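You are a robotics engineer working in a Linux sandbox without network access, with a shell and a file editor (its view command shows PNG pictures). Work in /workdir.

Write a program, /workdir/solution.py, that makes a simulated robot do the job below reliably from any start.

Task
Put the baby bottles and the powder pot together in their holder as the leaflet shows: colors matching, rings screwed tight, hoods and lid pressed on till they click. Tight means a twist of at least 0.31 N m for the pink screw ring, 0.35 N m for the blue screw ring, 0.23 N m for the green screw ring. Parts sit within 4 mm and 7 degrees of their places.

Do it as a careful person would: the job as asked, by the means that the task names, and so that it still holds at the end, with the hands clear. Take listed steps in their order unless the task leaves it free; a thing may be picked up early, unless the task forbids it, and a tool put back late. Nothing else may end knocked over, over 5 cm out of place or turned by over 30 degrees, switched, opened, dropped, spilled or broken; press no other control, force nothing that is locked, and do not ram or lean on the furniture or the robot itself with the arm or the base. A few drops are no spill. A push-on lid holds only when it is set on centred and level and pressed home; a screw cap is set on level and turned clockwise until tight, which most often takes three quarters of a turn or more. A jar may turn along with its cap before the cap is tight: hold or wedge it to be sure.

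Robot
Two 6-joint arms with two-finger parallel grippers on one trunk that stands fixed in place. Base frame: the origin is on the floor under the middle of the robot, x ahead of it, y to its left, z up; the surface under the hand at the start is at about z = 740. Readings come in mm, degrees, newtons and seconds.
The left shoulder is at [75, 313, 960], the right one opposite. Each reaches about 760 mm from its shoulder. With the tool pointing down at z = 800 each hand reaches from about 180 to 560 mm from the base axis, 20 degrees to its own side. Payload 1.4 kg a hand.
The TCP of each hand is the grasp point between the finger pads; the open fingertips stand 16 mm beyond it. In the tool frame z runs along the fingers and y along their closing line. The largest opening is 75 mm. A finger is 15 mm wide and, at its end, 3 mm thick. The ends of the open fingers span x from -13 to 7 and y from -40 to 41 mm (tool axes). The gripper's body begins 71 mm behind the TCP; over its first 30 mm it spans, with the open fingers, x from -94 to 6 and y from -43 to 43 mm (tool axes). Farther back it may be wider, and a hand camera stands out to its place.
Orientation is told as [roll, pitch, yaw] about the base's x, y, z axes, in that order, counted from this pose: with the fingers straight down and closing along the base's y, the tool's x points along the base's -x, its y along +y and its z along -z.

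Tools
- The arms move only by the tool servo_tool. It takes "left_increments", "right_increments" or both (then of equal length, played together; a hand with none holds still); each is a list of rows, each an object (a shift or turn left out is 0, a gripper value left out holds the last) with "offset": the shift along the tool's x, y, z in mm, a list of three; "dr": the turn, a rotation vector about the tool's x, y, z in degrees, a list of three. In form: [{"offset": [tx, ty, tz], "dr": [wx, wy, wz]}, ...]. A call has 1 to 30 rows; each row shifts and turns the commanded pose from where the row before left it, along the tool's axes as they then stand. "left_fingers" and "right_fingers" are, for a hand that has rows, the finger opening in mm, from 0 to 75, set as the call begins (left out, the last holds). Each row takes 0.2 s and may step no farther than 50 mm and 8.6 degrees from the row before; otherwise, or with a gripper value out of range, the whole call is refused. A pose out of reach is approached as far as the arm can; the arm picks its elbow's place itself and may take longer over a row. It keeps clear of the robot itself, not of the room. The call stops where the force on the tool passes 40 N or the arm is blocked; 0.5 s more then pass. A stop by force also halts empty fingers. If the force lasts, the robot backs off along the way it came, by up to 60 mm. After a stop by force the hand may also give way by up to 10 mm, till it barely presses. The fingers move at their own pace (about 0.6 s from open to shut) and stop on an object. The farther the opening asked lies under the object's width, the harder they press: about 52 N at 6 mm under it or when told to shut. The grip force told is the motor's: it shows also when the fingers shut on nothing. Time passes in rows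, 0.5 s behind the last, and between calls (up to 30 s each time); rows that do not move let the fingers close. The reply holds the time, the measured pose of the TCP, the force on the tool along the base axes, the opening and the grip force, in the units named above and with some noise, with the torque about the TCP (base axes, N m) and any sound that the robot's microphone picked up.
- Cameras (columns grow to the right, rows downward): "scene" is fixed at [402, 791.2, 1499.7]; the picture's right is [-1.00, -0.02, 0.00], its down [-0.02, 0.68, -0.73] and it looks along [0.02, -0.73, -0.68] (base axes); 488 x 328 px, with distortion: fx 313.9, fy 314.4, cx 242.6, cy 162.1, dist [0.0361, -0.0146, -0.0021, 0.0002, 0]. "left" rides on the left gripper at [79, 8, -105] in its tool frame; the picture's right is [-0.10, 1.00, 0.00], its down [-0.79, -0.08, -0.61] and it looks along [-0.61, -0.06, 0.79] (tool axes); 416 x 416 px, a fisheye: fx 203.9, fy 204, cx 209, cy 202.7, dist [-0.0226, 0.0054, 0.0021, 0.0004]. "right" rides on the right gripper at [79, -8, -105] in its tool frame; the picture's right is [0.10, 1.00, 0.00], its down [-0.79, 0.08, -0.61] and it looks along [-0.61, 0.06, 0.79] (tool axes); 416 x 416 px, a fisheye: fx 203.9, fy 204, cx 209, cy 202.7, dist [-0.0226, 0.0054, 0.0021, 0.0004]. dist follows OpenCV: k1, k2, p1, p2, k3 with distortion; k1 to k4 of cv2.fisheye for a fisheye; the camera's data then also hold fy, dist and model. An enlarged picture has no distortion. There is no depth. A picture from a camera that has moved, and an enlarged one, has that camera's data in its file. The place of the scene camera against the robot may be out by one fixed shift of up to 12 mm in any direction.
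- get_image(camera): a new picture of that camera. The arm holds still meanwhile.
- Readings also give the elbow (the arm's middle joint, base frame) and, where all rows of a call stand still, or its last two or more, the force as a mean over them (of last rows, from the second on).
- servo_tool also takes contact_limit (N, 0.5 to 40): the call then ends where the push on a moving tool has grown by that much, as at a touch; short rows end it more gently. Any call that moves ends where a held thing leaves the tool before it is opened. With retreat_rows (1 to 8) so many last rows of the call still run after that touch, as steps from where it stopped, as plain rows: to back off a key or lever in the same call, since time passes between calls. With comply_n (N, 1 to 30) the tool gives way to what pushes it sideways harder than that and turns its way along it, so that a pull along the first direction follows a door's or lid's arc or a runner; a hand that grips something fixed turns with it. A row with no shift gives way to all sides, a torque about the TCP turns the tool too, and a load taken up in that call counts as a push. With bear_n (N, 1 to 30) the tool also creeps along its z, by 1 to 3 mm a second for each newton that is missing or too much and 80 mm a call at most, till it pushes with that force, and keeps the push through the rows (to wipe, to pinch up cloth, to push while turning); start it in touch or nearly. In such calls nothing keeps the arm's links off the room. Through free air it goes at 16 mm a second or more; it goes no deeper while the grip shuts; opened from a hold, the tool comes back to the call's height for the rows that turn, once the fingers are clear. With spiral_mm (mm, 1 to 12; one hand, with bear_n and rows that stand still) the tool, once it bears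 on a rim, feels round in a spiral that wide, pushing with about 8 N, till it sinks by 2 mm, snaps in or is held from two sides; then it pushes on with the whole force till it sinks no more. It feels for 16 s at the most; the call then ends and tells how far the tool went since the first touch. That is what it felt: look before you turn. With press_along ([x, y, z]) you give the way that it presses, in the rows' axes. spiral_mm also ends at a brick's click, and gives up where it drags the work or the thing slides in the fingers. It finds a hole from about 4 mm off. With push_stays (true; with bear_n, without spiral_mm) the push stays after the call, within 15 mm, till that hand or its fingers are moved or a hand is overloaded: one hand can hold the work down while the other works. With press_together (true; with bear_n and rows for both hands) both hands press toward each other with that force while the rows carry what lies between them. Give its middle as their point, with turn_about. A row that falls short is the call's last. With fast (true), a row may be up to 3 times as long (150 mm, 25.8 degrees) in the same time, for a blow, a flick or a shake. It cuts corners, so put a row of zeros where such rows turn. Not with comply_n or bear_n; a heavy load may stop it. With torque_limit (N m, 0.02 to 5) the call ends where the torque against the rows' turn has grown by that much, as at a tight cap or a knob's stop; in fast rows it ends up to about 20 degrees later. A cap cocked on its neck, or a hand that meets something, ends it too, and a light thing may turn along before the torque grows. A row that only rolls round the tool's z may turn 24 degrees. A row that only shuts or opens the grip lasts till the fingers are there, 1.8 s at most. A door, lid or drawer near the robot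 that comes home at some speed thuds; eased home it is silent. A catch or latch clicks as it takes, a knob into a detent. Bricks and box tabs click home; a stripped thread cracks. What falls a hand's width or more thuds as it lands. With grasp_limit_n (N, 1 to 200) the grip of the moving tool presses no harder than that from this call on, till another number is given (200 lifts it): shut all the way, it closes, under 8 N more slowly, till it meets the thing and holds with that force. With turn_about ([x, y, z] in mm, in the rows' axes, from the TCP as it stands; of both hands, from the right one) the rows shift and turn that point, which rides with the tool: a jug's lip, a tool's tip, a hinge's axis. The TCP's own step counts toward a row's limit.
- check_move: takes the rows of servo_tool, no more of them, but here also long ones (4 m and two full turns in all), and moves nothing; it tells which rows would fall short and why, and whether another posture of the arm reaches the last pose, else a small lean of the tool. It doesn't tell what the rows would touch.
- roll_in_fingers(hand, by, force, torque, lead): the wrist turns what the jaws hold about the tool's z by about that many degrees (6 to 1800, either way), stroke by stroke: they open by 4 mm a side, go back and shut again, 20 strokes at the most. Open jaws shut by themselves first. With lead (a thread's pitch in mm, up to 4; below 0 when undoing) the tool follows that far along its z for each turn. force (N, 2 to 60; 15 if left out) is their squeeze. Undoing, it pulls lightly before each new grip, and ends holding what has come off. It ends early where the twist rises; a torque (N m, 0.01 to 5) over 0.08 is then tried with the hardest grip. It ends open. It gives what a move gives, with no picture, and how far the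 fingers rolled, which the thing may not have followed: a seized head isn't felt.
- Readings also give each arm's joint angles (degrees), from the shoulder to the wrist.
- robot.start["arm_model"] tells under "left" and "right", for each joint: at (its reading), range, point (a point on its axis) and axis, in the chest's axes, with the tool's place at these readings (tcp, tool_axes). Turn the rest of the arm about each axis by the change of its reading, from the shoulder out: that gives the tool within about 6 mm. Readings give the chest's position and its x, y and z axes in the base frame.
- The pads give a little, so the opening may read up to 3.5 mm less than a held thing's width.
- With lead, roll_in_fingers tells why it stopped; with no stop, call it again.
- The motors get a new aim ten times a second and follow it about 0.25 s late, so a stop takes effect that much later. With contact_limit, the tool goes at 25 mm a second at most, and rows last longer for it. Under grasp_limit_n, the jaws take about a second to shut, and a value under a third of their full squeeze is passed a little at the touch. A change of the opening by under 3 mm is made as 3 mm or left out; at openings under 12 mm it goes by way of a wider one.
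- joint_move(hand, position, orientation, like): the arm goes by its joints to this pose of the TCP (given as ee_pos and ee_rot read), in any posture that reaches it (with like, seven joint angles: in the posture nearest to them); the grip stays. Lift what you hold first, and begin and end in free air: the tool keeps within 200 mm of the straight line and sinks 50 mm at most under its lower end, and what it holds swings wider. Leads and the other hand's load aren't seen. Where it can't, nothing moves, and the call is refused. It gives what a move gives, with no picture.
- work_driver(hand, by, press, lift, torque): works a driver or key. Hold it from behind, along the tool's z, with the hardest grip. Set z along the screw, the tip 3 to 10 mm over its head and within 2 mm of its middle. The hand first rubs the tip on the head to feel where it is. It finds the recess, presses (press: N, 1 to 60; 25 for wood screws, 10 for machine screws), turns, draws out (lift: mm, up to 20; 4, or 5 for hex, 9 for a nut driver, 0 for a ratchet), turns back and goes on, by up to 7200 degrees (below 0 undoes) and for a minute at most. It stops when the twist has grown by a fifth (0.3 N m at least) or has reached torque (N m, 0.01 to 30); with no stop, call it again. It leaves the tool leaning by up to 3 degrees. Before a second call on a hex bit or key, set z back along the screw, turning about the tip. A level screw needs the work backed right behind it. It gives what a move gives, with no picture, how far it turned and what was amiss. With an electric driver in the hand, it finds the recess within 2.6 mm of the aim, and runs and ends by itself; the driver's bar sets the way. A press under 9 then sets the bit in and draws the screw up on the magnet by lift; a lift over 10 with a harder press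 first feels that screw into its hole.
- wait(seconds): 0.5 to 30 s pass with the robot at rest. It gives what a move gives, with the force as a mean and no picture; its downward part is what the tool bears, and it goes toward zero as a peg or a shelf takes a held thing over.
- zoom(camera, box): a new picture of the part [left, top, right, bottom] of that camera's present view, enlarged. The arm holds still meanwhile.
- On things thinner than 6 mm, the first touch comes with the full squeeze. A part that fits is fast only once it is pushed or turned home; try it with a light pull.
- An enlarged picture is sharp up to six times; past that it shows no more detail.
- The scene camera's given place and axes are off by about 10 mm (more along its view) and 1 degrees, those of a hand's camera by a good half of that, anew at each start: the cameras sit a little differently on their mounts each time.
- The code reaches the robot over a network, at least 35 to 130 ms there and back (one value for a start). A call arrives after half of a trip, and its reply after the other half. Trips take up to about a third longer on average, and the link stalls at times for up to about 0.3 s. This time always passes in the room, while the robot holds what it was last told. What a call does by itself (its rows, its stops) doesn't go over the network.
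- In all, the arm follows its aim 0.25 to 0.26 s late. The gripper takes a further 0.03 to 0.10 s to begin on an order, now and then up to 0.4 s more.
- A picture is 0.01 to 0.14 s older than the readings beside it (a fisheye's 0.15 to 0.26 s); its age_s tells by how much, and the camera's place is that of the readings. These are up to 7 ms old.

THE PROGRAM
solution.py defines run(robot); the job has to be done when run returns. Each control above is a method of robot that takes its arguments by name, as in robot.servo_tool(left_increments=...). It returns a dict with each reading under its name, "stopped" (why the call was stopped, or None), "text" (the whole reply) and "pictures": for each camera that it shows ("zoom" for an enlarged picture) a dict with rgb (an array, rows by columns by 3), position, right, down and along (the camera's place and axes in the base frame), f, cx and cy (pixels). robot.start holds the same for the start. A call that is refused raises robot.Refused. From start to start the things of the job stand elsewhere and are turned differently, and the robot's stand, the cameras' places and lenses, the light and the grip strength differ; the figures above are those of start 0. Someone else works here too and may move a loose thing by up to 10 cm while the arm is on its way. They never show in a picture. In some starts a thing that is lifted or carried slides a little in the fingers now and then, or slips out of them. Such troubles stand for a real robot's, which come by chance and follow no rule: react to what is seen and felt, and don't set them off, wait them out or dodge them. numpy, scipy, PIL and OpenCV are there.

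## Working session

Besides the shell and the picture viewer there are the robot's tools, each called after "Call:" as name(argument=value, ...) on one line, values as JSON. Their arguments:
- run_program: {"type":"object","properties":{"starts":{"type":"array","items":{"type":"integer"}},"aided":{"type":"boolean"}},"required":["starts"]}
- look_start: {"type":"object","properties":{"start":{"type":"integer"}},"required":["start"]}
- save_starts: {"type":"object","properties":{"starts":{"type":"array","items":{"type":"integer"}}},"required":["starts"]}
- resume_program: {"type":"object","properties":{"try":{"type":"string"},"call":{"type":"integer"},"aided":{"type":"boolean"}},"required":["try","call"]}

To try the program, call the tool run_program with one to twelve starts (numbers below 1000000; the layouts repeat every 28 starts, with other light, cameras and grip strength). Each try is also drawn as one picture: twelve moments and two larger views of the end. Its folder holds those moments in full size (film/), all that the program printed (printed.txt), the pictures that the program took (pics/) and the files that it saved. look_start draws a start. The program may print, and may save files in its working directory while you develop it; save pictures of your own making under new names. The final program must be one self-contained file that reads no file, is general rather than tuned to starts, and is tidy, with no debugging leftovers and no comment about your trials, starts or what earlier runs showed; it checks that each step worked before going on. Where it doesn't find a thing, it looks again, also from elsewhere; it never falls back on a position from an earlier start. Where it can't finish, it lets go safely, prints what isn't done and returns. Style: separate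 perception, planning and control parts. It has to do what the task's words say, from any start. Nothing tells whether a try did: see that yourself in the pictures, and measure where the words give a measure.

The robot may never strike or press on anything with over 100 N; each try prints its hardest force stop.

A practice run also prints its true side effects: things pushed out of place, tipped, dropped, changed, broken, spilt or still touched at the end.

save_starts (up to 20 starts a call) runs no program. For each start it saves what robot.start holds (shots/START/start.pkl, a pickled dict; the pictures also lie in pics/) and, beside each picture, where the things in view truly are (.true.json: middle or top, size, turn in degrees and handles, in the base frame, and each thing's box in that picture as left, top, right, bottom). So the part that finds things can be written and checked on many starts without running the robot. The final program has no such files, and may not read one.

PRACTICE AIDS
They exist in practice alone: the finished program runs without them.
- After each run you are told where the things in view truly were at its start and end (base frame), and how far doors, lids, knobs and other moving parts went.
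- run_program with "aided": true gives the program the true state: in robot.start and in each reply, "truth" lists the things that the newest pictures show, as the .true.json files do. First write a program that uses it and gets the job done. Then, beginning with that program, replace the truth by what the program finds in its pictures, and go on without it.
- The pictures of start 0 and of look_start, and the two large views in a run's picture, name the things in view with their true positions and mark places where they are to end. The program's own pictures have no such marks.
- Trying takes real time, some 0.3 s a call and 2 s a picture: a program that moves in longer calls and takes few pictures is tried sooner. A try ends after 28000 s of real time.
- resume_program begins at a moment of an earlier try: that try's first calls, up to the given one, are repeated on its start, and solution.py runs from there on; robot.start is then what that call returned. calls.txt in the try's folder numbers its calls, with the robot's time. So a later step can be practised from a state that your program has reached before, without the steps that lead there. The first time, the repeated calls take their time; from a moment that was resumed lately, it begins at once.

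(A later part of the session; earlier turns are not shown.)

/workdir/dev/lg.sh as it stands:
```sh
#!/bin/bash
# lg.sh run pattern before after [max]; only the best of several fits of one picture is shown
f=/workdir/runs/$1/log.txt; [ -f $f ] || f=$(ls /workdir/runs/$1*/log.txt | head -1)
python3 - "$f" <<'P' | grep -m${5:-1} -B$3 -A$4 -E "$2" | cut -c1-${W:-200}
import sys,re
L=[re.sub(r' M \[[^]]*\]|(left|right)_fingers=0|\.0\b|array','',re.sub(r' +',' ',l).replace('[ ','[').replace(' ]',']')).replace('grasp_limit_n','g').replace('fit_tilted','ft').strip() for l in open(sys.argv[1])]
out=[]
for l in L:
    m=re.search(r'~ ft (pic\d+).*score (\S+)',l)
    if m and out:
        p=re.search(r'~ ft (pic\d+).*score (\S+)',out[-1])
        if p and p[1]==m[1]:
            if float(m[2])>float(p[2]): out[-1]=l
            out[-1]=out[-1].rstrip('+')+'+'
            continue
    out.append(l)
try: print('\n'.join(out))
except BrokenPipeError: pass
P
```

Call:
run_program(starts=[82,95,99,84,85,86,90,92], aided=true)

```text
start 82: the program ran to its end; ended at 1651 s after 950 calls; force stops 0; side effects: none; picture: runs/060_start82/film.png
truly, at the start (base frame, mm): bottle holder middle [545.0, -78.0, 757.0], turned 7.0 degrees; pink baby bottle middle [655.0, 376.0, 796.0], turned -15.0 degrees; vent tube middle [621.0, -214.0, 756.0], turned 178.0 degrees; rubber teat middle [341.0, -65.0, 758.0], turned 24.0 degrees; blue baby bottle middle [480.0, 154.0, 796.0], turned -48.0 degrees; vent tube middle [499.0, -197.0, 752.0], turned -146.0 degrees; rubber teat middle [600.0, -428.0, 758.0], turned -121.0 degrees; green baby bottle middle [416.0, 402.0, 796.0], turned 17.0 degrees; vent tube middle [662.0, -337.0, 752.0], turned 150.0 degrees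; rubber teat middle [365.0, -193.0, 758.0], turned 139.0 degrees; milk powder pot middle [658.0, 213.0, 770.0], turned 176.0 degrees; pink screw ring middle [331.0, 16.0, 751.0], turned 20.0 degrees; pink bottle hood middle [482.0, 276.0, 762.0], turned -71.0 degrees; blue screw ring middle [478.0, -358.0, 751.0], turned -30.0 degrees; blue bottle hood middle [460.0, 487.0, 762.0], turned -106.0 degrees; green screw ring middle [571.0, 112.0, 751.0], turned -89.0 degrees
truly, at the end (base frame, mm): bottle holder middle [351.0, 38.0, 757.0], turned 89.0 degrees; pink baby bottle middle [350.0, -81.0, 804.0], turned -3.0 degrees; blue baby bottle middle [350.0, -1.0, 804.0], turned 119.0 degrees; green baby bottle middle [352.0, 78.0, 804.0], turned 83.0 degrees; rubber teat middle [350.0, 1.0, 883.0], turned -64.0 degrees; milk powder pot middle [353.0, 158.0, 779.0], turned 176.0 degrees; pink screw ring middle [350.0, -81.0, 860.0], turned 146.0 degrees; pink bottle hood middle [350.0, -81.0, 885.0], turned -5.0 degrees; blue screw ring middle [350.0, -1.0, 860.0], turned -114.0 degrees; blue bottle hood middle [350.0, -1.0, 885.0], turned -118.0 degrees; green screw ring middle [352.0, 78.0, 860.0], turned 117.0 degrees; green bottle hood middle [352.0, 78.0, 885.0], turned 25.0 degrees; pot lid middle [353.0, 158.0, 807.0], turned -73.0 degrees; thumb nut middle [409.0, 650.0, 748.0], turned -180.0 degrees; cocoa spray button middle [569.0, 600.0, 952.0], slid to -0.0 (shut 0.0, open 4.0); cocoa spray collar middle [569.0, 600.0, 937.0], turned to 0.0 degrees (shut 0.0, open 35.0)
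truly, parts that move: cocoa spray button slides from 0 (shut) to 4 (open) mm: -0 at the start, -0 to -0 on the way, -0 at the end; cocoa spray collar turns from 0 (shut) to 35 (open) degrees: 0 at the start, 0 to 0 on the way, 0 at the end
cream pot: the left arm was stopped
All parts are in their places, tight and clicked.
time 1651 calls 950 cpu 190

start 95: the program ran to its end; ended at 1228 s after 724 calls; force stops 0; side effects: none; picture: runs/060_start95/film.png
truly, at the start (base frame, mm): bottle holder middle [566.0, 30.0, 757.0], turned -91.0 degrees; pink baby bottle middle [720.0, 413.0, 796.0], turned 9.0 degrees; vent tube middle [671.0, -362.0, 752.0], turned -117.0 degrees; rubber teat middle [424.0, -233.0, 758.0], turned -31.0 degrees; blue baby bottle middle [441.0, 161.0, 796.0], turned -152.0 degrees; vent tube middle [411.0, -403.0, 752.0], turned 109.0 degrees; rubber teat middle [414.0, -171.0, 758.0], turned 66.0 degrees; green baby bottle middle [672.0, 246.0, 796.0], turned 60.0 degrees; vent tube middle [471.0, -59.0, 752.0], turned 17.0 degrees; rubber teat middle [494.0, -405.0, 758.0], turned 123.0 degrees; milk powder pot middle [731.0, 114.0, 770.0], turned -175.0 degrees; pink screw ring middle [391.0, 64.0, 751.0], turned 150.0 degrees; pink bottle hood middle [443.0, 386.0, 762.0], turned 2.0 degrees; blue screw ring middle [781.0, -265.0, 751.0], turned 176.0 degrees; blue bottle hood middle [542.0, 300.0, 762.0], turned -42.0 degrees; green screw ring middle [517.0, -206.0, 751.0], turned 48.0 degrees
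truly, at the end (base frame, mm): bottle holder middle [381.0, 13.0, 757.0], turned -87.0 degrees; pink baby bottle middle [373.0, 132.0, 804.0], turned -3.0 degrees; rubber teat middle [379.0, 53.0, 883.0], turned -97.0 degrees; blue baby bottle middle [379.0, 52.0, 804.0], turned -145.0 degrees; rubber teat middle [372.0, 133.0, 883.0], turned -44.0 degrees; green baby bottle middle [383.0, -27.0, 804.0], turned 100.0 degrees; rubber teat middle [383.0, -28.0, 883.0], turned 151.0 degrees; milk powder pot middle [387.0, -107.0, 779.0], turned -173.0 degrees; pink screw ring middle [373.0, 132.0, 860.0], turned -102.0 degrees; pink bottle hood middle [443.0, 386.0, 762.0], turned 2.0 degrees; blue screw ring middle [781.0, -265.0, 751.0], turned 176.0 degrees; blue bottle hood middle [542.0, 300.0, 762.0], turned -42.0 degrees; green screw ring middle [383.0, -27.0, 860.0], turned -166.0 degrees; green bottle hood middle [410.0, -323.0, 762.0], turned -98.0 degrees; pot lid middle [602.0, 401.0, 746.0], turned 54.0 degrees; thumb nut middle [459.0, 650.0, 748.0], turned 180.0 degrees
truly, parts that move: cocoa spray button slides from 0 (shut) to 4 (open) mm: -0 at the start, -0 to -0 on the way, -0 at the end
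cream pot: the hand does not get to it
amber teat: the fingers did not get hold of it
blue ring: there is no way to take it
blue ring: there is no way to take it
blue ring: there is no way to take it
blue ring: there is no way to take it
blue ring: there is no way to take it
Not done: green hood, pink hood, yellow lid, blue hood, blue ring
time 1228 calls 724 cpu 202

start 99: the program ran to its end; ended at 1556 s after 908 calls; force stops 0; side effects: none; picture: runs/060_start99/film.png
truly, at the start (base frame, mm): bottle holder middle [508.0, -196.0, 757.0], turned 9.0 degrees; pink baby bottle middle [470.0, -67.0, 796.0], turned -86.0 degrees; vent tube middle [554.0, -77.0, 752.0], turned 86.0 degrees; rubber teat middle [382.0, -302.0, 758.0], turned 117.0 degrees; blue baby bottle middle [611.0, 6.0, 796.0], turned 97.0 degrees; vent tube middle [505.0, -623.0, 752.0], turned 132.0 degrees; rubber teat middle [628.0, -626.0, 758.0], turned 162.0 degrees; green baby bottle middle [529.0, 191.0, 796.0], turned 81.0 degrees; vent tube middle [398.0, -617.0, 752.0], turned -93.0 degrees; rubber teat middle [403.0, -386.0, 758.0], turned -29.0 degrees; milk powder pot middle [464.0, 19.0, 770.0], turned 24.0 degrees; pink screw ring middle [562.0, -321.0, 751.0], turned -161.0 degrees; pink bottle hood middle [369.0, 79.0, 762.0], turned 145.0 degrees; blue screw ring middle [478.0, -506.0, 751.0], turned 4.0 degrees; blue bottle hood middle [735.0, 74.0, 762.0], turned -4.0 degrees; green screw ring middle [372.0, -462.0, 751.0], turned 109.0 degrees
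truly, at the end (base frame, mm): bottle holder middle [359.0, -1.0, 757.0], turned 89.0 degrees; pink baby bottle middle [358.0, -122.0, 804.0], turned -41.0 degrees; blue baby bottle middle [360.0, -41.0, 804.0], turned 91.0 degrees; green baby bottle middle [360.0, 39.0, 804.0], turned -178.0 degrees; rubber teat middle [359.0, -42.0, 883.0], turned -65.0 degrees; milk powder pot middle [362.0, 119.0, 778.0], turned 24.0 degrees; pink screw ring middle [358.0, -122.0, 860.0], turned -3.0 degrees; pink bottle hood middle [358.0, -122.0, 885.0], turned 145.0 degrees; blue screw ring middle [360.0, -41.0, 860.0], turned 89.0 degrees; blue bottle hood middle [359.0, -41.0, 885.0], turned -17.0 degrees; green screw ring middle [360.0, 39.0, 860.0], turned -18.0 degrees; green bottle hood middle [360.0, 39.0, 885.0], turned -132.0 degrees; pot lid middle [362.0, 119.0, 807.0], turned -164.0 degrees; thumb nut middle [409.0, 450.0, 748.0], turned 180.0 degrees; cocoa spray button middle [569.0, 400.0, 952.0], slid to -0.0 (shut 0.0, open 4.0); cocoa spray collar middle [569.0, 400.0, 937.0], turned to 0.0 degrees (shut 0.0, open 35.0)
truly, parts that move: cocoa spray button slides from 0 (shut) to 4 (open) mm: -0 at the start, -0 to -0 on the way, -0 at the end; cocoa spray collar turns from 0 (shut) to 35 (open) degrees: 0 at the start, 0 to 0 on the way, 0 at the end
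amber teat: the hand does not get to it
amber teat: the hand does not get to it
All parts are in their places, tight and clicked.
time 1556 calls 908 cpu 163

start 84: the program ran to its end; ended at 1549 s after 927 calls; force stops 0; side effects: none; picture: runs/060_start84/film.png
truly, at the start (base frame, mm): bottle holder middle [600.0, 23.0, 757.0], turned -66.0 degrees; pink baby bottle middle [633.0, 255.0, 796.0], turned 160.0 degrees; vent tube middle [409.0, -47.0, 752.0], turned 4.0 degrees; rubber teat middle [674.0, -373.0, 758.0], turned 14.0 degrees; blue baby bottle middle [395.0, 67.0, 796.0], turned 125.0 degrees; vent tube middle [371.0, -323.0, 752.0], turned 7.0 degrees; rubber teat middle [345.0, -61.0, 758.0], turned -119.0 degrees; green baby bottle middle [533.0, 301.0, 796.0], turned -98.0 degrees; vent tube middle [421.0, -395.0, 752.0], turned -19.0 degrees; rubber teat middle [720.0, -191.0, 758.0], turned -131.0 degrees; milk powder pot middle [536.0, 406.0, 770.0], turned -33.0 degrees; pink screw ring middle [448.0, -148.0, 751.0], turned -165.0 degrees; pink bottle hood middle [390.0, 429.0, 762.0], turned 141.0 degrees; blue screw ring middle [342.0, -149.0, 751.0], turned -34.0 degrees; blue bottle hood middle [446.0, 303.0, 762.0], turned -9.0 degrees; green screw ring middle [448.0, -256.0, 751.0], turned 102.0 degrees
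truly, at the end (base frame, mm): bottle holder middle [351.0, 60.0, 757.0], turned -91.0 degrees; pink baby bottle middle [353.0, 179.0, 804.0], turned -124.0 degrees; rubber teat middle [351.0, 22.0, 883.0], turned 83.0 degrees; blue baby bottle middle [353.0, 100.0, 804.0], turned 178.0 degrees; green baby bottle middle [351.0, 20.0, 804.0], turned -2.0 degrees; milk powder pot middle [346.0, -60.0, 778.0], turned -49.0 degrees; pink screw ring middle [353.0, 179.0, 860.0], turned 33.0 degrees; pink bottle hood middle [353.0, 179.0, 885.0], turned 141.0 degrees; blue screw ring middle [353.0, 100.0, 860.0], turned 133.0 degrees; blue bottle hood middle [353.0, 100.0, 885.0], turned -8.0 degrees; green screw ring middle [351.0, 20.0, 860.0], turned -46.0 degrees; green bottle hood middle [351.0, 20.0, 885.0], turned -102.0 degrees; pot lid middle [346.0, -60.0, 807.0], turned 80.0 degrees; cocoa spray button middle [569.0, 600.0, 952.0], slid to -0.0 (shut 0.0, open 4.0); cocoa spray collar middle [569.0, 600.0, 937.0], turned to 0.0 degrees (shut 0.0, open 35.0); cocoa spray middle [569.0, 600.0, 835.0], turned -90.0 degrees
truly, parts that move: cocoa spray button slides from 0 (shut) to 4 (open) mm: -0 at the start, -0 to -0 on the way, -0 at the end; cocoa spray collar turns from 0 (shut) to 35 (open) degrees: 0 at the start, 0 to 0 on the way, 0 at the end
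All parts are in their places, tight and clicked.
time 1549 calls 927 cpu 159

start 85: the program ran to its end; ended at 1738 s after 958 calls; force stops 0; side effects: none; picture: runs/060_start85/film.png
truly, at the start (base frame, mm): bottle holder middle [484.0, -30.0, 757.0], turned -90.0 degrees; pink baby bottle middle [417.0, 215.0, 796.0], turned 59.0 degrees; vent tube middle [631.0, -349.0, 756.0], turned 135.0 degrees; rubber teat middle [376.0, -79.0, 758.0], turned 10.0 degrees; blue baby bottle middle [558.0, 289.0, 796.0], turned -125.0 degrees; vent tube middle [385.0, -349.0, 752.0], turned 47.0 degrees; rubber teat middle [453.0, -449.0, 758.0], turned 89.0 degrees; green baby bottle middle [601.0, -70.0, 796.0], turned -53.0 degrees; vent tube middle [604.0, -208.0, 752.0], turned 24.0 degrees; rubber teat middle [652.0, -276.0, 758.0], turned -88.0 degrees; milk powder pot middle [438.0, 354.0, 770.0], turned 147.0 degrees; pink screw ring middle [317.0, -151.0, 751.0], turned 71.0 degrees; pink bottle hood middle [507.0, 457.0, 762.0], turned 156.0 degrees; blue screw ring middle [615.0, -160.0, 751.0], turned -176.0 degrees; blue bottle hood middle [291.0, 431.0, 762.0], turned -160.0 degrees; green screw ring middle [283.0, -301.0, 751.0], turned -179.0 degrees
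truly, at the end (base frame, mm): bottle holder middle [399.0, 6.0, 757.0], turned -40.0 degrees; pink baby bottle middle [307.0, 84.0, 804.0], turned 127.0 degrees; blue baby bottle middle [368.0, 32.0, 804.0], turned -52.0 degrees; rubber teat middle [429.0, -21.0, 883.0], turned 52.0 degrees; green baby bottle middle [429.0, -20.0, 804.0], turned -19.0 degrees; milk powder pot middle [491.0, -70.0, 778.0], turned 105.0 degrees; pink screw ring middle [307.0, 84.0, 860.0], turned -94.0 degrees; pink bottle hood middle [307.0, 84.0, 885.0], turned 156.0 degrees; blue screw ring middle [368.0, 32.0, 860.0], turned 14.0 degrees; blue bottle hood middle [368.0, 32.0, 885.0], turned -160.0 degrees; green screw ring middle [429.0, -20.0, 860.0], turned -133.0 degrees; green bottle hood middle [429.0, -20.0, 885.0], turned -73.0 degrees; pot lid middle [491.0, -70.0, 807.0], turned -116.0 degrees; cocoa spray button middle [519.0, 550.0, 952.0], slid to -0.0 (shut 0.0, open 4.0); cocoa spray collar middle [519.0, 550.0, 937.0], turned to 0.0 degrees (shut 0.0, open 35.0); thumb nut middle [359.0, 600.0, 748.0], turned 180.0 degrees
truly, parts that move: cocoa spray button slides from 0 (shut) to 4 (open) mm: -0 at the start, -0 to -0 on the way, -0 at the end; cocoa spray collar turns from 0 (shut) to 35 (open) degrees: 0 at the start, 0 to 0 on the way, 0 at the end
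yellow lid: it does not go into its place
All parts are in their places, tight and clicked.
time 1738 calls 958 cpu 151

start 86: the program ran to its end; ended at 1425 s after 843 calls; force stops 0; side effects: none; picture: runs/060_start86/film.png
truly, at the start (base frame, mm): bottle holder middle [460.0, 12.0, 757.0], turned -89.0 degrees; pink baby bottle middle [360.0, 172.0, 796.0], turned 95.0 degrees; vent tube middle [591.0, -400.0, 752.0], turned 7.0 degrees; rubber teat middle [557.0, -181.0, 758.0], turned -104.0 degrees; blue baby bottle middle [352.0, -50.0, 796.0], turned 70.0 degrees; vent tube middle [459.0, -330.0, 752.0], turned -79.0 degrees; rubber teat middle [334.0, -320.0, 758.0], turned -177.0 degrees; green baby bottle middle [553.0, 429.0, 796.0], turned -143.0 degrees; vent tube middle [385.0, -177.0, 752.0], turned 57.0 degrees; rubber teat middle [294.0, -132.0, 758.0], turned -20.0 degrees; milk powder pot middle [477.0, 237.0, 770.0], turned -9.0 degrees; pink screw ring middle [581.0, -41.0, 751.0], turned -2.0 degrees; pink bottle hood middle [331.0, 439.0, 762.0], turned -29.0 degrees; blue screw ring middle [328.0, -237.0, 751.0], turned -63.0 degrees; blue bottle hood middle [322.0, 247.0, 762.0], turned 16.0 degrees; green screw ring middle [453.0, -429.0, 751.0], turned -172.0 degrees
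truly, at the end (base frame, mm): bottle holder middle [381.0, -31.0, 757.0], turned -47.0 degrees; pink baby bottle middle [300.0, 59.0, 804.0], turned -114.0 degrees; rubber teat middle [462.0, 17.0, 751.0], turned -95.0 degrees; blue baby bottle middle [353.0, -1.0, 804.0], turned 70.0 degrees; vent tube middle [353.0, -1.0, 825.0], turned -123.0 degrees; green baby bottle middle [408.0, -59.0, 804.0], turned -81.0 degrees; milk powder pot middle [462.0, -120.0, 778.0], turned -39.0 degrees; pink screw ring middle [300.0, 59.0, 860.0], turned -114.0 degrees; pink bottle hood middle [300.0, 59.0, 885.0], turned -30.0 degrees; blue screw ring middle [328.0, -237.0, 751.0], turned -63.0 degrees; blue bottle hood middle [322.0, 247.0, 762.0], turned 16.0 degrees; green screw ring middle [408.0, -59.0, 860.0], turned 5.0 degrees; green bottle hood middle [408.0, -59.0, 885.0], turned 46.0 degrees; pot lid middle [462.0, -120.0, 807.0], turned 172.0 degrees; cocoa spray button middle [519.0, 550.0, 952.0], slid to -0.0 (shut 0.0, open 4.0); cocoa spray collar middle [519.0, 550.0, 937.0], turned to 0.0 degrees (shut 0.0, open 35.0)
truly, parts that move: cocoa spray button slides from 0 (shut) to 4 (open) mm: -0 at the start, -0 to -0 on the way, -0 at the end; cocoa spray collar turns from 0 (shut) to 35 (open) degrees: 0 at the start, 0 to 0 on the way, 0 at the end
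pink bottle: it slipped out of the fingers
amber teat: it slipped out of the fingers
amber teat: there is no way to take it
amber teat: there is no way to take it
amber teat: there is no way to take it
amber teat: there is no way to take it
amber teat: there is no way to take it
amber teat: there is no way to take it
Not done: blue ring, blue hood, amber teat
time 1425 calls 843 cpu 207

start 90: the program ran to its end; ended at 1555 s after 859 calls; force stops 0; side effects: none; picture: runs/060_start90/film.png
truly, at the start (base frame, mm): bottle holder middle [447.0, -66.0, 757.0], turned -95.0 degrees; pink baby bottle middle [536.0, 172.0, 796.0], turned -67.0 degrees; vent tube middle [626.0, 22.0, 756.0], turned -100.0 degrees; rubber teat middle [252.0, -262.0, 758.0], turned -54.0 degrees; blue baby bottle middle [335.0, 155.0, 796.0], turned -126.0 degrees; vent tube middle [549.0, -311.0, 757.0], turned -86.0 degrees; rubber teat middle [613.0, -381.0, 758.0], turned 157.0 degrees; green baby bottle middle [330.0, -26.0, 796.0], turned 18.0 degrees; vent tube middle [399.0, -271.0, 752.0], turned 120.0 degrees; rubber teat middle [314.0, -322.0, 758.0], turned -92.0 degrees; milk powder pot middle [340.0, 67.0, 770.0], turned -96.0 degrees; pink screw ring middle [569.0, -194.0, 751.0], turned 91.0 degrees; pink bottle hood middle [346.0, 497.0, 762.0], turned -4.0 degrees; blue screw ring middle [387.0, -404.0, 751.0], turned -79.0 degrees; blue bottle hood middle [370.0, 294.0, 762.0], turned -119.0 degrees; green screw ring middle [270.0, -168.0, 751.0], turned 48.0 degrees
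truly, at the end (base frame, mm): bottle holder middle [248.0, -24.0, 757.0], turned -90.0 degrees; pink baby bottle middle [249.0, 95.0, 804.0], turned 93.0 degrees; blue baby bottle middle [248.0, 18.0, 804.0], turned 43.0 degrees; rubber teat middle [250.0, -63.0, 883.0], turned -8.0 degrees; green baby bottle middle [250.0, -64.0, 804.0], turned 170.0 degrees; milk powder pot middle [250.0, -144.0, 778.0], turned -95.0 degrees; pink screw ring middle [249.0, 95.0, 860.0], turned 46.0 degrees; pink bottle hood middle [249.0, 95.0, 885.0], turned -28.0 degrees; blue screw ring middle [248.0, 18.0, 860.0], turned -173.0 degrees; blue bottle hood middle [248.0, 18.0, 885.0], turned -116.0 degrees; green screw ring middle [250.0, -64.0, 860.0], turned -45.0 degrees; green bottle hood middle [250.0, -64.0, 885.0], turned -77.0 degrees; pot lid middle [250.0, -144.0, 807.0], turned -147.0 degrees; cocoa spray button middle [469.0, 550.0, 952.0], slid to -0.0 (shut 0.0, open 4.0); cocoa spray collar middle [469.0, 550.0, 937.0], turned to 0.0 degrees (shut 0.0, open 35.0); thumb nut middle [309.0, 600.0, 748.0], turned 180.0 degrees
truly, parts that move: cocoa spray button slides from 0 (shut) to 4 (open) mm: -0 at the start, -0 to -0 on the way, -0 at the end; cocoa spray collar turns from 0 (shut) to 35 (open) degrees: 0 at the start, 0 to 0 on the way, 0 at the end
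All parts are in their places, tight and clicked.
time 1555 calls 859 cpu 153

start 92: the program ran to its end; ended at 1576 s after 882 calls; force stops 0; side effects: none; picture: runs/060_start92/film.png
truly, at the start (base frame, mm): bottle holder middle [410.0, -128.0, 757.0], turned -88.0 degrees; pink baby bottle middle [434.0, 183.0, 796.0], turned 178.0 degrees; vent tube middle [469.0, -521.0, 756.0], turned -96.0 degrees; rubber teat middle [320.0, -58.0, 758.0], turned -122.0 degrees; blue baby bottle middle [537.0, 233.0, 796.0], turned -177.0 degrees; vent tube middle [230.0, -509.0, 752.0], turned 8.0 degrees; rubber teat middle [234.0, -235.0, 758.0], turned -69.0 degrees; green baby bottle middle [521.0, -50.0, 796.0], turned -141.0 degrees; vent tube middle [356.0, -355.0, 752.0], turned 36.0 degrees; rubber teat middle [316.0, -495.0, 758.0], turned 90.0 degrees; milk powder pot middle [581.0, 99.0, 770.0], turned 103.0 degrees; pink screw ring middle [306.0, -151.0, 751.0], turned -19.0 degrees; pink bottle hood middle [420.0, 97.0, 762.0], turned -115.0 degrees; blue screw ring middle [310.0, -242.0, 751.0], turned -157.0 degrees; blue bottle hood middle [294.0, 125.0, 762.0], turned -166.0 degrees; green screw ring middle [267.0, -391.0, 751.0], turned -53.0 degrees
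truly, at the end (base frame, mm): bottle holder middle [410.0, -128.0, 757.0], turned -88.0 degrees; pink baby bottle middle [406.0, -10.0, 804.0], turned 176.0 degrees; blue baby bottle middle [409.0, -90.0, 804.0], turned -133.0 degrees; green baby bottle middle [412.0, -169.0, 804.0], turned -79.0 degrees; rubber teat middle [412.0, -170.0, 883.0], turned 165.0 degrees; milk powder pot middle [414.0, -249.0, 778.0], turned 74.0 degrees; pink screw ring middle [406.0, -10.0, 860.0], turned 93.0 degrees; pink bottle hood middle [406.0, -10.0, 885.0], turned -95.0 degrees; blue screw ring middle [409.0, -90.0, 860.0], turned -2.0 degrees; blue bottle hood middle [409.0, -90.0, 885.0], turned -165.0 degrees; green screw ring middle [412.0, -169.0, 860.0], turned 136.0 degrees; green bottle hood middle [412.0, -169.0, 885.0], turned -19.0 degrees; pot lid middle [414.0, -249.0, 807.0], turned 86.0 degrees; thumb nut middle [309.0, 500.0, 748.0], turned 180.0 degrees; thumb nut middle [309.0, 570.0, 748.0], turned 180.0 degrees; cocoa spray middle [469.0, 450.0, 835.0], turned -90.0 degrees
All parts are in their places, tight and clicked.
time 1576 calls 882 cpu 170
```

```bash
cd /workdir; for d in runs/060_*; do echo $d $(stat -c %y $d/solution.py | cut -c12-19) $(stat -c %y $d/room.pkl 2>/dev/null| cut -c12-19) $(stat -c %y $d/log.txt | cut -c12-19); done; awk 'NR%12==2' /tmp/mon.txt | head -20; pkill -f mon.txt
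```

```text
runs/060_start82 21:49:36 21:52:44 22:26:56
runs/060_start84 21:49:38 21:52:45 22:25:49
runs/060_start85 21:49:37 21:52:36 22:32:05
runs/060_start86 21:49:25 21:52:36 22:19:05
runs/060_start90 21:49:38 21:52:42 22:28:55
runs/060_start92 21:49:25 21:52:27 22:30:14
runs/060_start95 21:49:25 21:53:12 22:16:41
runs/060_start99 21:49:25 21:52:30 22:26:21
21:49:41 987 2997 0.34 131 131 131 131 116 116 116 116 23 23 15 15 15
21:55:42 3152 832 2.48 396 396 396 395 393 390 389 388 23 23 15 15 15
22:01:42 3169 815 2.11 400 400 399 396 394 393 392 392 23 23 15 15 15
22:07:43 3170 814 0.65 402 400 399 399 394 394 392 392 23 23 15 15 15
22:13:43 3206 778 0.14 419 403 400 400 399 394 392 392 24 23 15 15 15
22:19:44 2502 1482 0.51 420 419 400 399 392 392 23 23 15 15 15 15 15
22:25:44 2489 1494 0.38 420 419 400 399 392 392 23 22 15 15 15 15 15
22:31:45 729 3255 0.19 392 23 16 15 5 4 4 3 3 3 2 2 1
22:37:45 337 3647 0.00 23 15 5 4 3 3 2 2 1 0 0 0 0
```

```bash
cd /workdir; W=200 dev/lg.sh 060_start86 "MISHAP it slipped" 22 6 2 2>/dev/null | tail -62
```

```text
222.9 #136 ~ fit_parts pic46 ['well'] Fit q0.69 s0.64 d[1.5 -4.7 1.3]
222.9 #136 GATE pic46 bottle prior [360.21, 3.27, 746.42] d [1.5 -4.7 1.3]
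225.1 #138 ~ ft pic47 blue bottle@[364.7 -3. 862.]/1 d[-0. 0. 0.] score 0.69 [blue baby bottle [358, -7, 836] yaw 70 tilt 1 z[780, 893]]
225.1 #138 ~ fit_parts pic47 ['well'] Fit q0.70 s0.67 d[-0.9 2.8 -0.5]
225.1 #138 GATE pic47 bottle prior [361.75, -1.41, 746.42] d [-0.9 2.8 -0.5]
228.3 #140 centre [-4.4 5.4 -36.1] -> [1.8 -2.1 -37.6] 2
232.6 #142 . push l 5 T[360.3 2.8 824.7] yaw -59 lean -1 F [-0.7, 0.9, 8.5] w 50.6
232.6 #142 is_down True
232.6 #142 lowered [-1.2 1.5 3.6]
232.6 #142 is_down True
232.6 #142 lowered [-1.2 1.5 3.6]
232.6 #142 lower_on -> ([360.9 1.4 745.9], True)
234.4 #143 . push l 0 T[360.4 3.2 824.4] yaw -59 lean -1 F [-0.9, 1, 2.7] w 50.6
237.1 #145 inspect L blue bottle@[360.5 3.8 828.]/0 [360.9 1.4 745.9]
237.1 #146 ~ ft pic48 blue bottle@[358.5 3.1 830.5]/1 d[-2.4 1.7 4.5] score 0.71 [blue baby bottle [353, -1, 804] yaw 70 tilt 0 z[748, 860]]
237.1 #146 === step, cpu 61
237.1 #146 take L Carry(left pink bottle@[363.2 176.4 820.]/0 lean 0 -> seat [307. 63. 828.] lean 0 cost 0)
240.8 #150 ~ judge pic50 Sight 0.90 pink bottle@[365.6 175.7 820.6]/0 d[2.3 -0.7 0.6] [pink baby bottle [360, 172, 796] yaw 95 tilt 0 z[740, 852]]
244.9 #152 centre [0.8 0.5 -1.2] -> [0.8 0.5 -1.2] 0
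244.9 #152 DESC [-0.8 -0.5 1.2] q3 104 droop [0. -0.3 -0.2 0.4 -0.1 -0.1] calls 2 grace 0
247.1 #153 . l 6 g=40  T[364.4 175.4 821.3] yaw -30 lean 0 F [-0.54, -0.02, 2.32] w 50.9 gf 32.7
248.6 #154 . l 5 T[363.6 175.4 884.5] yaw -30 lean 0 F [-0.5, -0.2, -1.2] w 38.2 gf 0 stopped in row 5 (left hand): the held thing left the tool; the comman
250.1 #156 MISHAP it slipped out of the fingers
250.1 #156 let_go
252.8 #158 === step, cpu 62
252.8 #158 look_round
296.1 #191 ~ review pic52 moved ['amber teat [3. -12. 0.]', 'teal vent [2. -18. 0.]']
296.1 #191 take L Carry(left pink bottle@[365.6 175.7 820.]/0 lean 12 -> seat [306. 59. 828.] lean 12 cost 0.3)
309.4 #195 ~ judge pic72 Sight 0.92 pink bottle@[368.6 174.4 820.9]/0 d[3. -1.3 0.9] [pink baby bottle [363, 171, 796] yaw 106 tilt 0 z[740, 852]]
--
653.3 #412 look_at_held R
653.3 #413 ~ ft pic139 amber teat@[363.6 -56.2 920.1]/1 d[4.1 -4.7 0.3] score 0.61 [rubber teat [361, -64, 929] yaw -79 tilt 0 z[911, 947]]
653.3 #413 look_at_held -> None inside [-11.5 0.2 19.] axis [-7. -0. -100.]
653.3 #414 ~ fit_parts pic140 ['bottle', 'vent'] Fit q0.79 s0.88 d[-0. -0.2 0.9]
653.3 #414 ~ overlap vent 0.95
653.3 #414 sight_seat -> T[349.8 9.7 891.] yaw -45 lean 4
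653.3 #414 lower_on R blue well@[359.1 1. 768.]/0 T[349.8 9.7 891.] yaw -45 lean 4 0.00
655.6 #416 ~ ft pic141 amber teat@[356.8 4.8 922.4]/17 d[-4. 2.9 7.6] score 0.65 [rubber teat [360, -6, 927] yaw -74 tilt 1 z[908, 945]]+
655.6 #416 ~ fit_parts pic141 ['bottle', 'vent'] Fit q0.80 s0.77 d[-0.5 1.8 -1.]
655.6 #416 GATE pic141 teat prior [359.06, 0.75, 872.88] d [-0.5 1.8 -1.]
658.4 #418 ~ ft pic142 amber teat@[360.9 1.2 893.]/2 d[-0.2 -0.3 0.6] score 0.62 [rubber teat [360, -6, 901] yaw -74 tilt 0 z[883, 920]]
658.4 #418 ~ fit_parts pic142 ['bottle', 'vent'] Fit q0.77 s0.56 d[0.8 -1.1 0.2]
658.4 #418 GATE pic142 teat prior [358.52, 2.57, 872.88] d [0.8 -1.1 0.2]
660.2 #419 centre [-2.1 0.9 -11.3] -> [0.1 -0.2 -13.4] 1
660.2 #420 ~ ft pic143 amber teat@[365.5 -3.5 887.8]/17 d[7.9 -7. -1.3] score 0.63 [rubber teat [357, -5, 903] yaw -74 tilt 1 z[885, 922]]+
660.2 #420 ~ fit_parts pic143 ['bottle', 'vent'] Fit q0.78 s0.54 d[0.2 0.2 0.1]
660.2 #420 GATE pic143 teat prior [359.3, 1.48, 873.07] d [0.2 0.2 0.1]
660.2 #420 centre [0.3 -0. -13.3] -> [0.3 -0. -13.3] 0
662.6 #422 before d[-5 -1] tilt 2/0 z874
666.6 #425 REST asked 12.5 went 7.8 datum -7.6 F [0.9, 0, 1.3] foot z 868.1
667.8 #426 . r 6 g=8 right_fingers=22 T[349.4 14.6 887.2] yaw -45 lean 3 F [-0.35, 0.49, 2.02] w 21.1 gf 0 stopped in row 4 (right hand): the held thing left the tool; the comma
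669.5 #427 . r 6 g=8 right_fingers=22 T[349.3 14.7 887.4] yaw -45 lean 3 F [-0.15, -0.04, 0.19] w 21.1 gf 0.2
670.6 #428 MISHAP it slipped out of the fingers
670.6 #428 MISHAP it slipped out of the fingers
670.6 #428 let_go
672.9 #430 === step, cpu 130
672.9 #430 look_round
714.9 #463 take R Carry(right green ring@[460.6 -422.9 755.]/0 lean 7 -> seat [413. -56. 864.] lean 7 cost 0.4)
733.1 #467 ~ judge pic165 Sight 0.92 green ring@[462.4 -423.4 755.6]/0 d[1.8 -0.4 0.6] [green screw ring [453, -429, 751] yaw -172 tilt 0 z[740, 761]]
```

```bash
cd /workdir; W=200 dev/lg.sh 060_start86 "#412 look_at_held" 22 0 1 2>/dev/null | tail -22; cat dev/hv.py; cd dev; OMP_NUM_THREADS=1 python3 hv.py 060_start86 139 141 142 143
```

```text
621.2 #389 ~ ft pic134 amber teat@[415.8 -57.4 889.4]/0 d[0.7 -0.7 -1.5] score 0.88 [rubber teat [410, -59, 899] yaw 134 tilt 0 z[881, 917]]
621.2 #389 ~ fit_parts pic134 ['bottle', 'vent'] Fit q0.76 s0.60 d[0.1 -0. -0.2]
621.2 #389 GATE pic134 teat prior [415.56, -56.58, 872.97] d [0.1 -0. -0.2]
621.2 #389 centre [0.5 0.1 -10.1] -> [0.5 0.1 -10.1] 0
623.1 #391 before d[-1 -2] tilt 0/0 z872
626.9 #394 REST asked 11.1 went 7 datum -6.9 F [-0.2, -0.5, 1.2] foot z 867
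629.3 #395 . r 6 g=8 right_fingers=22 T[414.8 -54.7 884.3] yaw -49 lean -1 F [-0.06, -0.14, 0.67] w 26.6 gf 10.1
629.3 #396 SLIDE True z 8.1 1.3 lean -1 q3 71 w 23 26.6 gf 10.1 | d[-1 -2] tilt 0/0 z872 | d[1 -1] tilt 0/0 z865
629.3 #396 lower_on -> ([415.6 -56.6 872.8], True)
632.2 #398 inspect R amber teat@[414.2 -57.1 873.]/0 [415.6 -56.6 865.8]
632.2 #399 ~ ft pic135 amber teat@[414.3 -56.6 875.6]/1 d[-1.3 0. 1.9] score 0.87 [rubber teat [409, -59, 883] yaw 130 tilt 0 z[865, 901]]
632.2 #399 === step, cpu 125
632.2 #399 take R Carry(right amber teat@[547.7 -185.6 748.]/0 lean 5 -> seat [360. 2. 873.] lean 5 cost 0.8)
636.1 #402 ~ review pic136 moved ['amber teat [18. 3. 0.]']
636.1 #403 ~ judge pic137 Sight 0.95 amber teat@[565.6 -182.1 749.9]/0 d[-0.2 0.1 1.9] [rubber teat [557, -181, 758] yaw -104 tilt 0 z[740, 776]]
641.7 #405 DESC [-1.9 0.9 -2.3] q3 31 droop [0.4 0.6 -1.7 0.9 -0. 0.3] calls 2 grace 0
646.3 #408 REST asked 11 went 3 datum +1.3 F [-1, 0.5, 0.1] foot z 743.2
648.1 #409 . r 6 g=8 right_fingers=22 T[565.2 -175.4 761.1] yaw -69 lean 5 F [2.99, 0.43, 1.43] w 22.3 gf 1.9
649.6 #410 take -> True
649.6 #410 seat R blue well@[359.8 1.6 768.]/0
649.6 #410 sight_seat R blue well@[359.8 1.6 768.]/0
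653.3 #412 look_at_held R
from lib import *
# hv.py run n n ...: held part: prior (left) and fit (right)
L=looks(sys.argv[1]); ims=[]
for a in sys.argv[2:]:
    x=[l for l in L if l['n']==int(a)][0]; pic,P=revive(x); part=P[x['held']]; O=[p for p in P if p is not part]
    found,score=fit_held(pic,part,O); k=400/pic.rgb.shape[1]
    print(a,'w',x['w'],'d',found.centre-part.centre,'tilt',angle_between(found.axis,Z),score)
    col=[draw(pic,[p],k=k,others=O)[:400,:400] for p in (part,found)]; cv2.putText(col[0],a,(4,14),0,0.5,(255,255,0)); ims.append(np.vstack(col))
Image.fromarray(np.hstack(ims)).save('/workdir/view/a.png')
139 w 22.1 d [ 4.32 -4.9  -0.02] tilt 0.5378498784516209 0.6079587722356733
141 w 22.1 d [-0.19 -0.06 -0.  ] tilt 1.075845197110992 0.5604866366249294
142 w 22.1 d [ 0.26 -0.63  0.01] tilt 1.7498030091427987 0.6194221240354976
143 w 22.1 d [-0.11  0.44 -0.01] tilt 1.2088127000773823 0.5476741972157805
```

View /workdir/view/a.png

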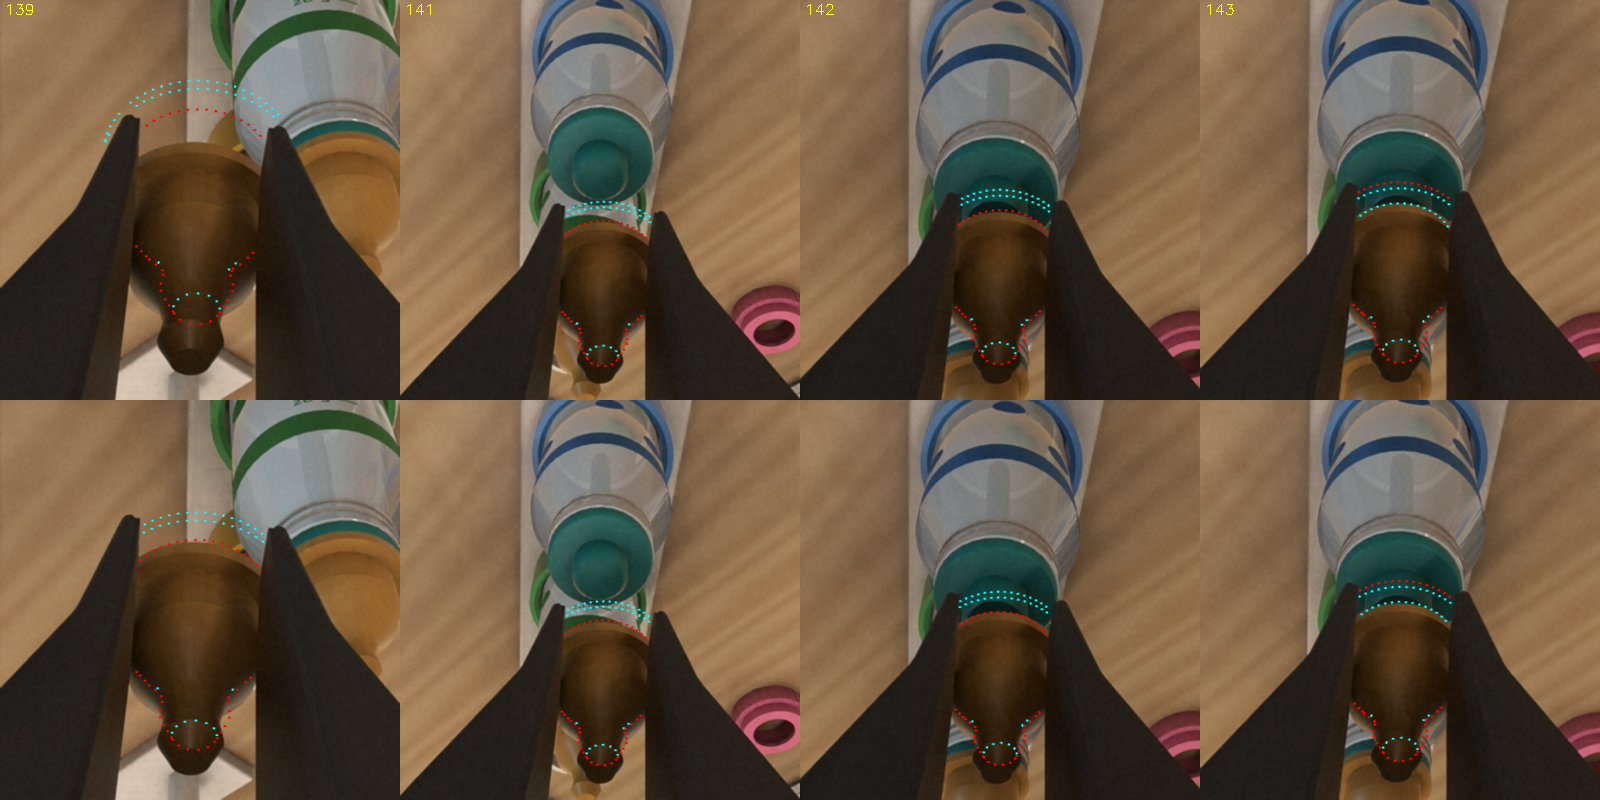

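```bash
cd /workdir; grep -nE "take [LR]|MISHAP|review" runs/060_start95/log.txt | sed -E 's/ +/ /g' | cut -c1-170 | head -60; cat dev/t2.py | head -40
```

```text
3: 42.4 #39 take R Carry(right green hood@[392.9 -45.4 770. ]/0 lean 0 -> rest [ 410. -324. 770.] lean 0 cost 0.3)
16: 100.5 #58 take L Carry(left pink ring@[387.8 64.6 755. ]/0 lean 0 -> rest [388. 468. 755.] lean 0 cost 0.1)
29: 137.5 #78 take L Carry(left blue bottle@[438.9 162.5 820. ]/0 lean 0 -> rest [454. 314. 820.] lean 0 cost 0.1)
42: 164.5 #95 take L Carry(left blue well@[565.9 70.6 768. ]/0 lean 25 -> rest [388. 60. 768.] lean 25 cost 5.7)
51: 182.2 #107 ~ review pic36 moved ['blue hood [8. 3. 0.]']
55: 191.0 #113 take L Carry(left cream pot@[731.2 116. 790. ]/0 lean 58 -> seat [ 385. -100. 798.] lean 58 cost 7.5)
58: 208.4 #123 MISHAP the hand does not get to it
61: 210.0 #124 take L Carry(left cream pot@[730.4 113.3 790. ]/0 lean 58 -> seat [ 385. -100. 798.] lean 58 cost 9.0)
106: 247.9 #150 take L Carry(left blue bottle@[454.1 313.8 820. ]/0 lean 0 -> seat [386. 60. 828.] lean 0 cost 0.0)
107: 252.6 #153 ~ review pic47 moved ['pink well [ -2. -10. 0.]', 'blue well [ -1. -10. 0.]', 'green well [ -0. -10. 0.]', 'yellow well [ 1. -10. 0.]', 'cream pot [ 1. -1
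115: 263.2 #160 ~ review pic49 moved ['amber teat [-2. 12. 0.]']
139: 282.2 #176 take L Carry(left green bottle@[669. 247.8 820. ]/0 lean 38 -> seat [385. -28. 828.] lean 38 cost 2.6)
149: 309.4 #194 ~ review pic57 moved ['amber teat [ 4. -10. 0.]']
173: 325.3 #208 take L Carry(left pink bottle@[716.2 414.4 820. ]/0 lean 50 -> seat [386. 132. 828.] lean 50 cost 4.6)
209: 361.1 #232 take R Carry(right teal vent@[ 445.2 -395.7 756.7]/81 lean 7 -> rest [ 476. -149. 757.] lean 7 cost 3.6)
210: 383.4 #237 ~ review pic71 moved ['amber teat [ 0. -10. -0.]', 'amber teat [-8. 6. 0.]']
217: 395.9 #244 ~ review pic73 moved ['amber teat [-1. 11. 0.]']
222: 402.3 #249 take L Carry(left teal vent@[ 478.7 -150.5 757.2]/81 lean 47 -> seat [386. 52. 862.] lean -33 cost 3.5)
223: 413.8 #254 ~ review pic75 moved ['green hood [-10. -31. 0.]']
231: 433.0 #265 ~ review pic77 moved ['pink well [-13. 2. 0.]', 'blue well [-9. 2. 0.]', 'pink bottle [-13. 2. 0.]', 'blue bottle [-9. 2. 0.]']
260: 448.1 #281 take R Carry(right teal vent@[483. -91.1 756.9]/80 lean 43 -> seat [373. 136. 862.] lean -38 cost 3.4)
268: 491.3 #293 ~ review pic89 moved ['green well [ 5. -8. 0.]', 'yellow well [ 7. -8. 0.]', 'green bottle [ 5. -8. 0.]', 'cream pot [ 7. -8. 0.]']
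312: 506.2 #305 take R Carry(right teal vent@[ 670.6 -398.9 757.2]/81 SPARE lean 14 -> rest [ 477. -302. 757.] lean 11 cost 4.7)
320: 540.4 #318 ~ review pic98 moved ['green hood [11. 31. 0.]']
330: 547.1 #323 take R Carry(right teal vent@[ 479.7 -301.1 757.2]/81 lean 41 -> seat [381. -27. 863.] lean -40 cost 3.1)
361: 578.4 #346 take R Carry(right amber teat@[ 413.5 -169.6 748. ]/0 lean -7 -> seat [369. 136. 873.] lean -7 cost 2.7)
368: 598.6 #360 MISHAP the fingers did not get hold of it
371: 600.2 #361 take R Carry(right amber teat@[ 414.8 -170.6 748. ]/0 lean -7 -> seat [371. 133. 873.] lean -7 cost 4.0)
411: 660.7 #402 ~ review pic120 moved ['pink hood [-4. -8. 0.]']
438: 679.3 #421 take R Carry(right amber teat@[ 422.7 -231.5 748. ]/0 lean 0 -> seat [373. 48. 873.] lean 0 cost 0.4)
474: 730.5 #459 take R Carry(right amber teat@[ 491.5 -401.5 748. ]/0 lean 0 -> seat [380. -26. 873.] lean 0 cost 0.1)
516: 776.8 #496 take L Carry(left pink ring@[386.2 466.3 755. ]/0 lean 2 -> seat [370. 133. 864.] lean 2 cost 0.1)
517: 784.9 #501 ~ review pic145 moved ['pink hood [ 5. 11. 0.]']
575: 912.2 #559 take L Carry(left pink feeder@[371.7 134.3 856. ]/0 lean 2 -> seat [372. 134. 856.] lean 2 cost 0.0)
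627: 980.8 #602 take R Carry(right green ring@[ 513.7 -207.5 755. ]/0 lean 2 -> seat [380. -26. 864.] lean 2 cost 0.1)
685:1121.0 #665 take R Carry(right green feeder@[378.7 -26.7 856. ]/0 lean 2 -> seat [379. -27. 856.] lean 2 cost 0.0)
738:1189.2 #710 take R Carry(right blue ring@[ 780.7 -264.2 755. ]/0 SPARE lean 55 -> rest [ 476. -214. 755.] lean 55 cost 5.4)
739:1196.9 #713 ~ review pic187 moved ['blue ring [28. -3. 0.]']
743:1196.9 #714 take R Carry(right blue ring@[ 795.7 -268.6 761.6]/0 SPARE lean 58 -> rest [ 476. -214. 755.] lean 58 cost 9.2)
744:1204.5 #717 ~ review pic189 moved ['blue ring [23. -1. -7.]']
from lib import *
import re
def last_state(run,k=-1):
    c=sorted(int(re.findall(r'\d+',f)[-1]) for f in glob.glob(f'/workdir/runs/{run}/state_*.pkl'))[k]; return state(run,c)
if __name__=='__main__':
  pl,st=last_state(sys.argv[1])
  for p in pl.parts:
    s=''
    if p.loose:
        for H in [HANDLING[p.kind]]+SPARE_GRIPS.get(p.kind,[]):
            s+=' %.1f/%.1f'%(cheapest(pl.picks(p,pl.others(p),H)),cheapest(pl.picks(p,[],H)))
    print(p.name,p.centre.round(),p.axis.round(2),'r',[int(length(flat(p.centre-arm_base(h)))) for h in SIDE],s)
```

```bash
cd /workdir; W=220 dev/lg.sh 060_start95 "#710 take R" 0 12 1 2>/dev/null; cat dev/lk.py; cd dev; OMP_NUM_THREADS=1 python3 lk.py 060_start95 187 188 189 190; grep -n "def judge" -A32 ../src/*.py | cut -d- -f3- | head -60
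```

```text
1189.2 #710 take R Carry(right blue ring@[780.7 -264.2 755.]/0 SPARE lean 55 -> rest [476. -214. 755.] lean 55 cost 5.4)
1196.9 #713 ~ review pic187 moved ['blue ring [28. -3. 0.]']
1196.9 #714 ~ judge pic188 Sight 0.65 blue ring@[795.7 -268.6 761.6]/0 d[-13.1 -1.4 6.6] [blue screw ring [781, -265, 751] yaw 176 tilt 0 z[740, 761]]
1196.9 #714 take -> False
1196.9 #714 === step, cpu 183
1196.9 #714 take R Carry(right blue ring@[795.7 -268.6 761.6]/0 SPARE lean 58 -> rest [476. -214. 755.] lean 58 cost 9.2)
1204.5 #717 ~ review pic189 moved ['blue ring [23. -1. -7.]']
1204.5 #718 ~ judge pic190 Sight 0.42 blue ring@[816.1 -271.2 756.7]/0 d[-2.3 -1.3 1.7] [blue screw ring [781, -265, 751] yaw 176 tilt 0 z[740, 761]]
1204.5 #718 take -> False
1204.5 #718 === step, cpu 188
1204.5 #718 let_go
1209.9 #720 === step, cpu 191
1209.9 #720 let_go
import sys; sys.path.insert(0,'/workdir/dev')
from lib import *
# usage: lk.py run n n n ...   (raw pictures with the model's parts drawn in; suffix r = raw only)
L=looks(sys.argv[1]); ims=[]
for a in sys.argv[2:]:
    n=int(a.rstrip('r')); x=[l for l in L if l['n']==n][0]; pic,P=revive(x)
    k=480/pic.rgb.shape[1]
    im=draw(pic,[] if a.endswith('r') else [p for p in P if length(p.centre-pic.eye)<420],k=k,others=P)
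    cv2.putText(im,a,(4,14),0,0.5,(255,255,0)); ims.append(im[:480,:480])
while len(ims)%3 and len(ims)>3: ims.append(0*ims[0])
rows=[np.hstack(ims[i:i+3]) for i in range(0,len(ims),3)]
Image.fromarray(np.vstack(rows)).save('/workdir/view/a.png')
../src/e_search.py:57:def judge(picture, part, search, others=(), loose=6.0):
    """Fits a part near a guess and scores the fit from 0 to 1; loose tells how far its height may be off."""
    tilt = (3, 3, 10) if abs(part.axis[2]) < 0.9 else 0
    fit = fit_parts(picture, [part], search, (30, 30, loose), tilt, others)
    found = part.at(fit.motion @ part.pose)
    score = np.sqrt(fit.quality * overlap(picture, found, others)) * ramp(fit.share, 0.3, 0.7)
    return Sighting(picture, part.kind, part.colour, inverse(picture.camera) @ found.pose, float(score))


def detect(picture, wanted, known=(), thorough=False, fallen=False):
    """All that looks like one of the wanted (kind, colour) pairs and is none of the known parts."""
    found, view = [], picture.open_view(known)
    for kind, colour in sorted(set(wanted)):
        part = Part(kind, colour, pose())
        rests = USUAL_RESTS.get(kind, [(0, 0)]) + fallen * FALLEN_RESTS.get(kind, [])
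        for seeds, rest in itertools.product(patches(picture, part, view, thorough), rests):
            if 0 < rest[0] < 180 and len(seeds) > 8:
                seeds = seeds[::len(seeds) // 8]
            rough = [(overlap(picture, guess), guess) for seed in seeds for guess in guesses(picture, part, seed, *rest)]
            rough.sort(key=lambda item: -item[0])
            found += [judge(picture, guess, 14.0, known) for score, guess in rough[:1 + 3 * thorough] if score > 0.12]
    return [sighting for sighting in found if sighting.score > 0.3]


def calibrate(pictures, tracks):
    """Adjusts the arm models so that all sightings of each part agree, and tells where the parts' centres lie."""
    models = list(dict.fromkeys(picture.model for picture in pictures))
    sightings = [sighting for track in tracks for sighting in track]
    owner = np.repeat(np.arange(len(tracks)), [len(track) for track in tracks])
    hands = np.array([s.picture.model.hand for s in sightings])
    q, slack = (np.array([getattr(s.picture, key) for s in sightings]) for key in ("q", "slack"))
    seen = np.array([apply(s.seen, SHAPES[s.kind].centre) for s in sightings])
    distance = length(seen)[:, None]
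```

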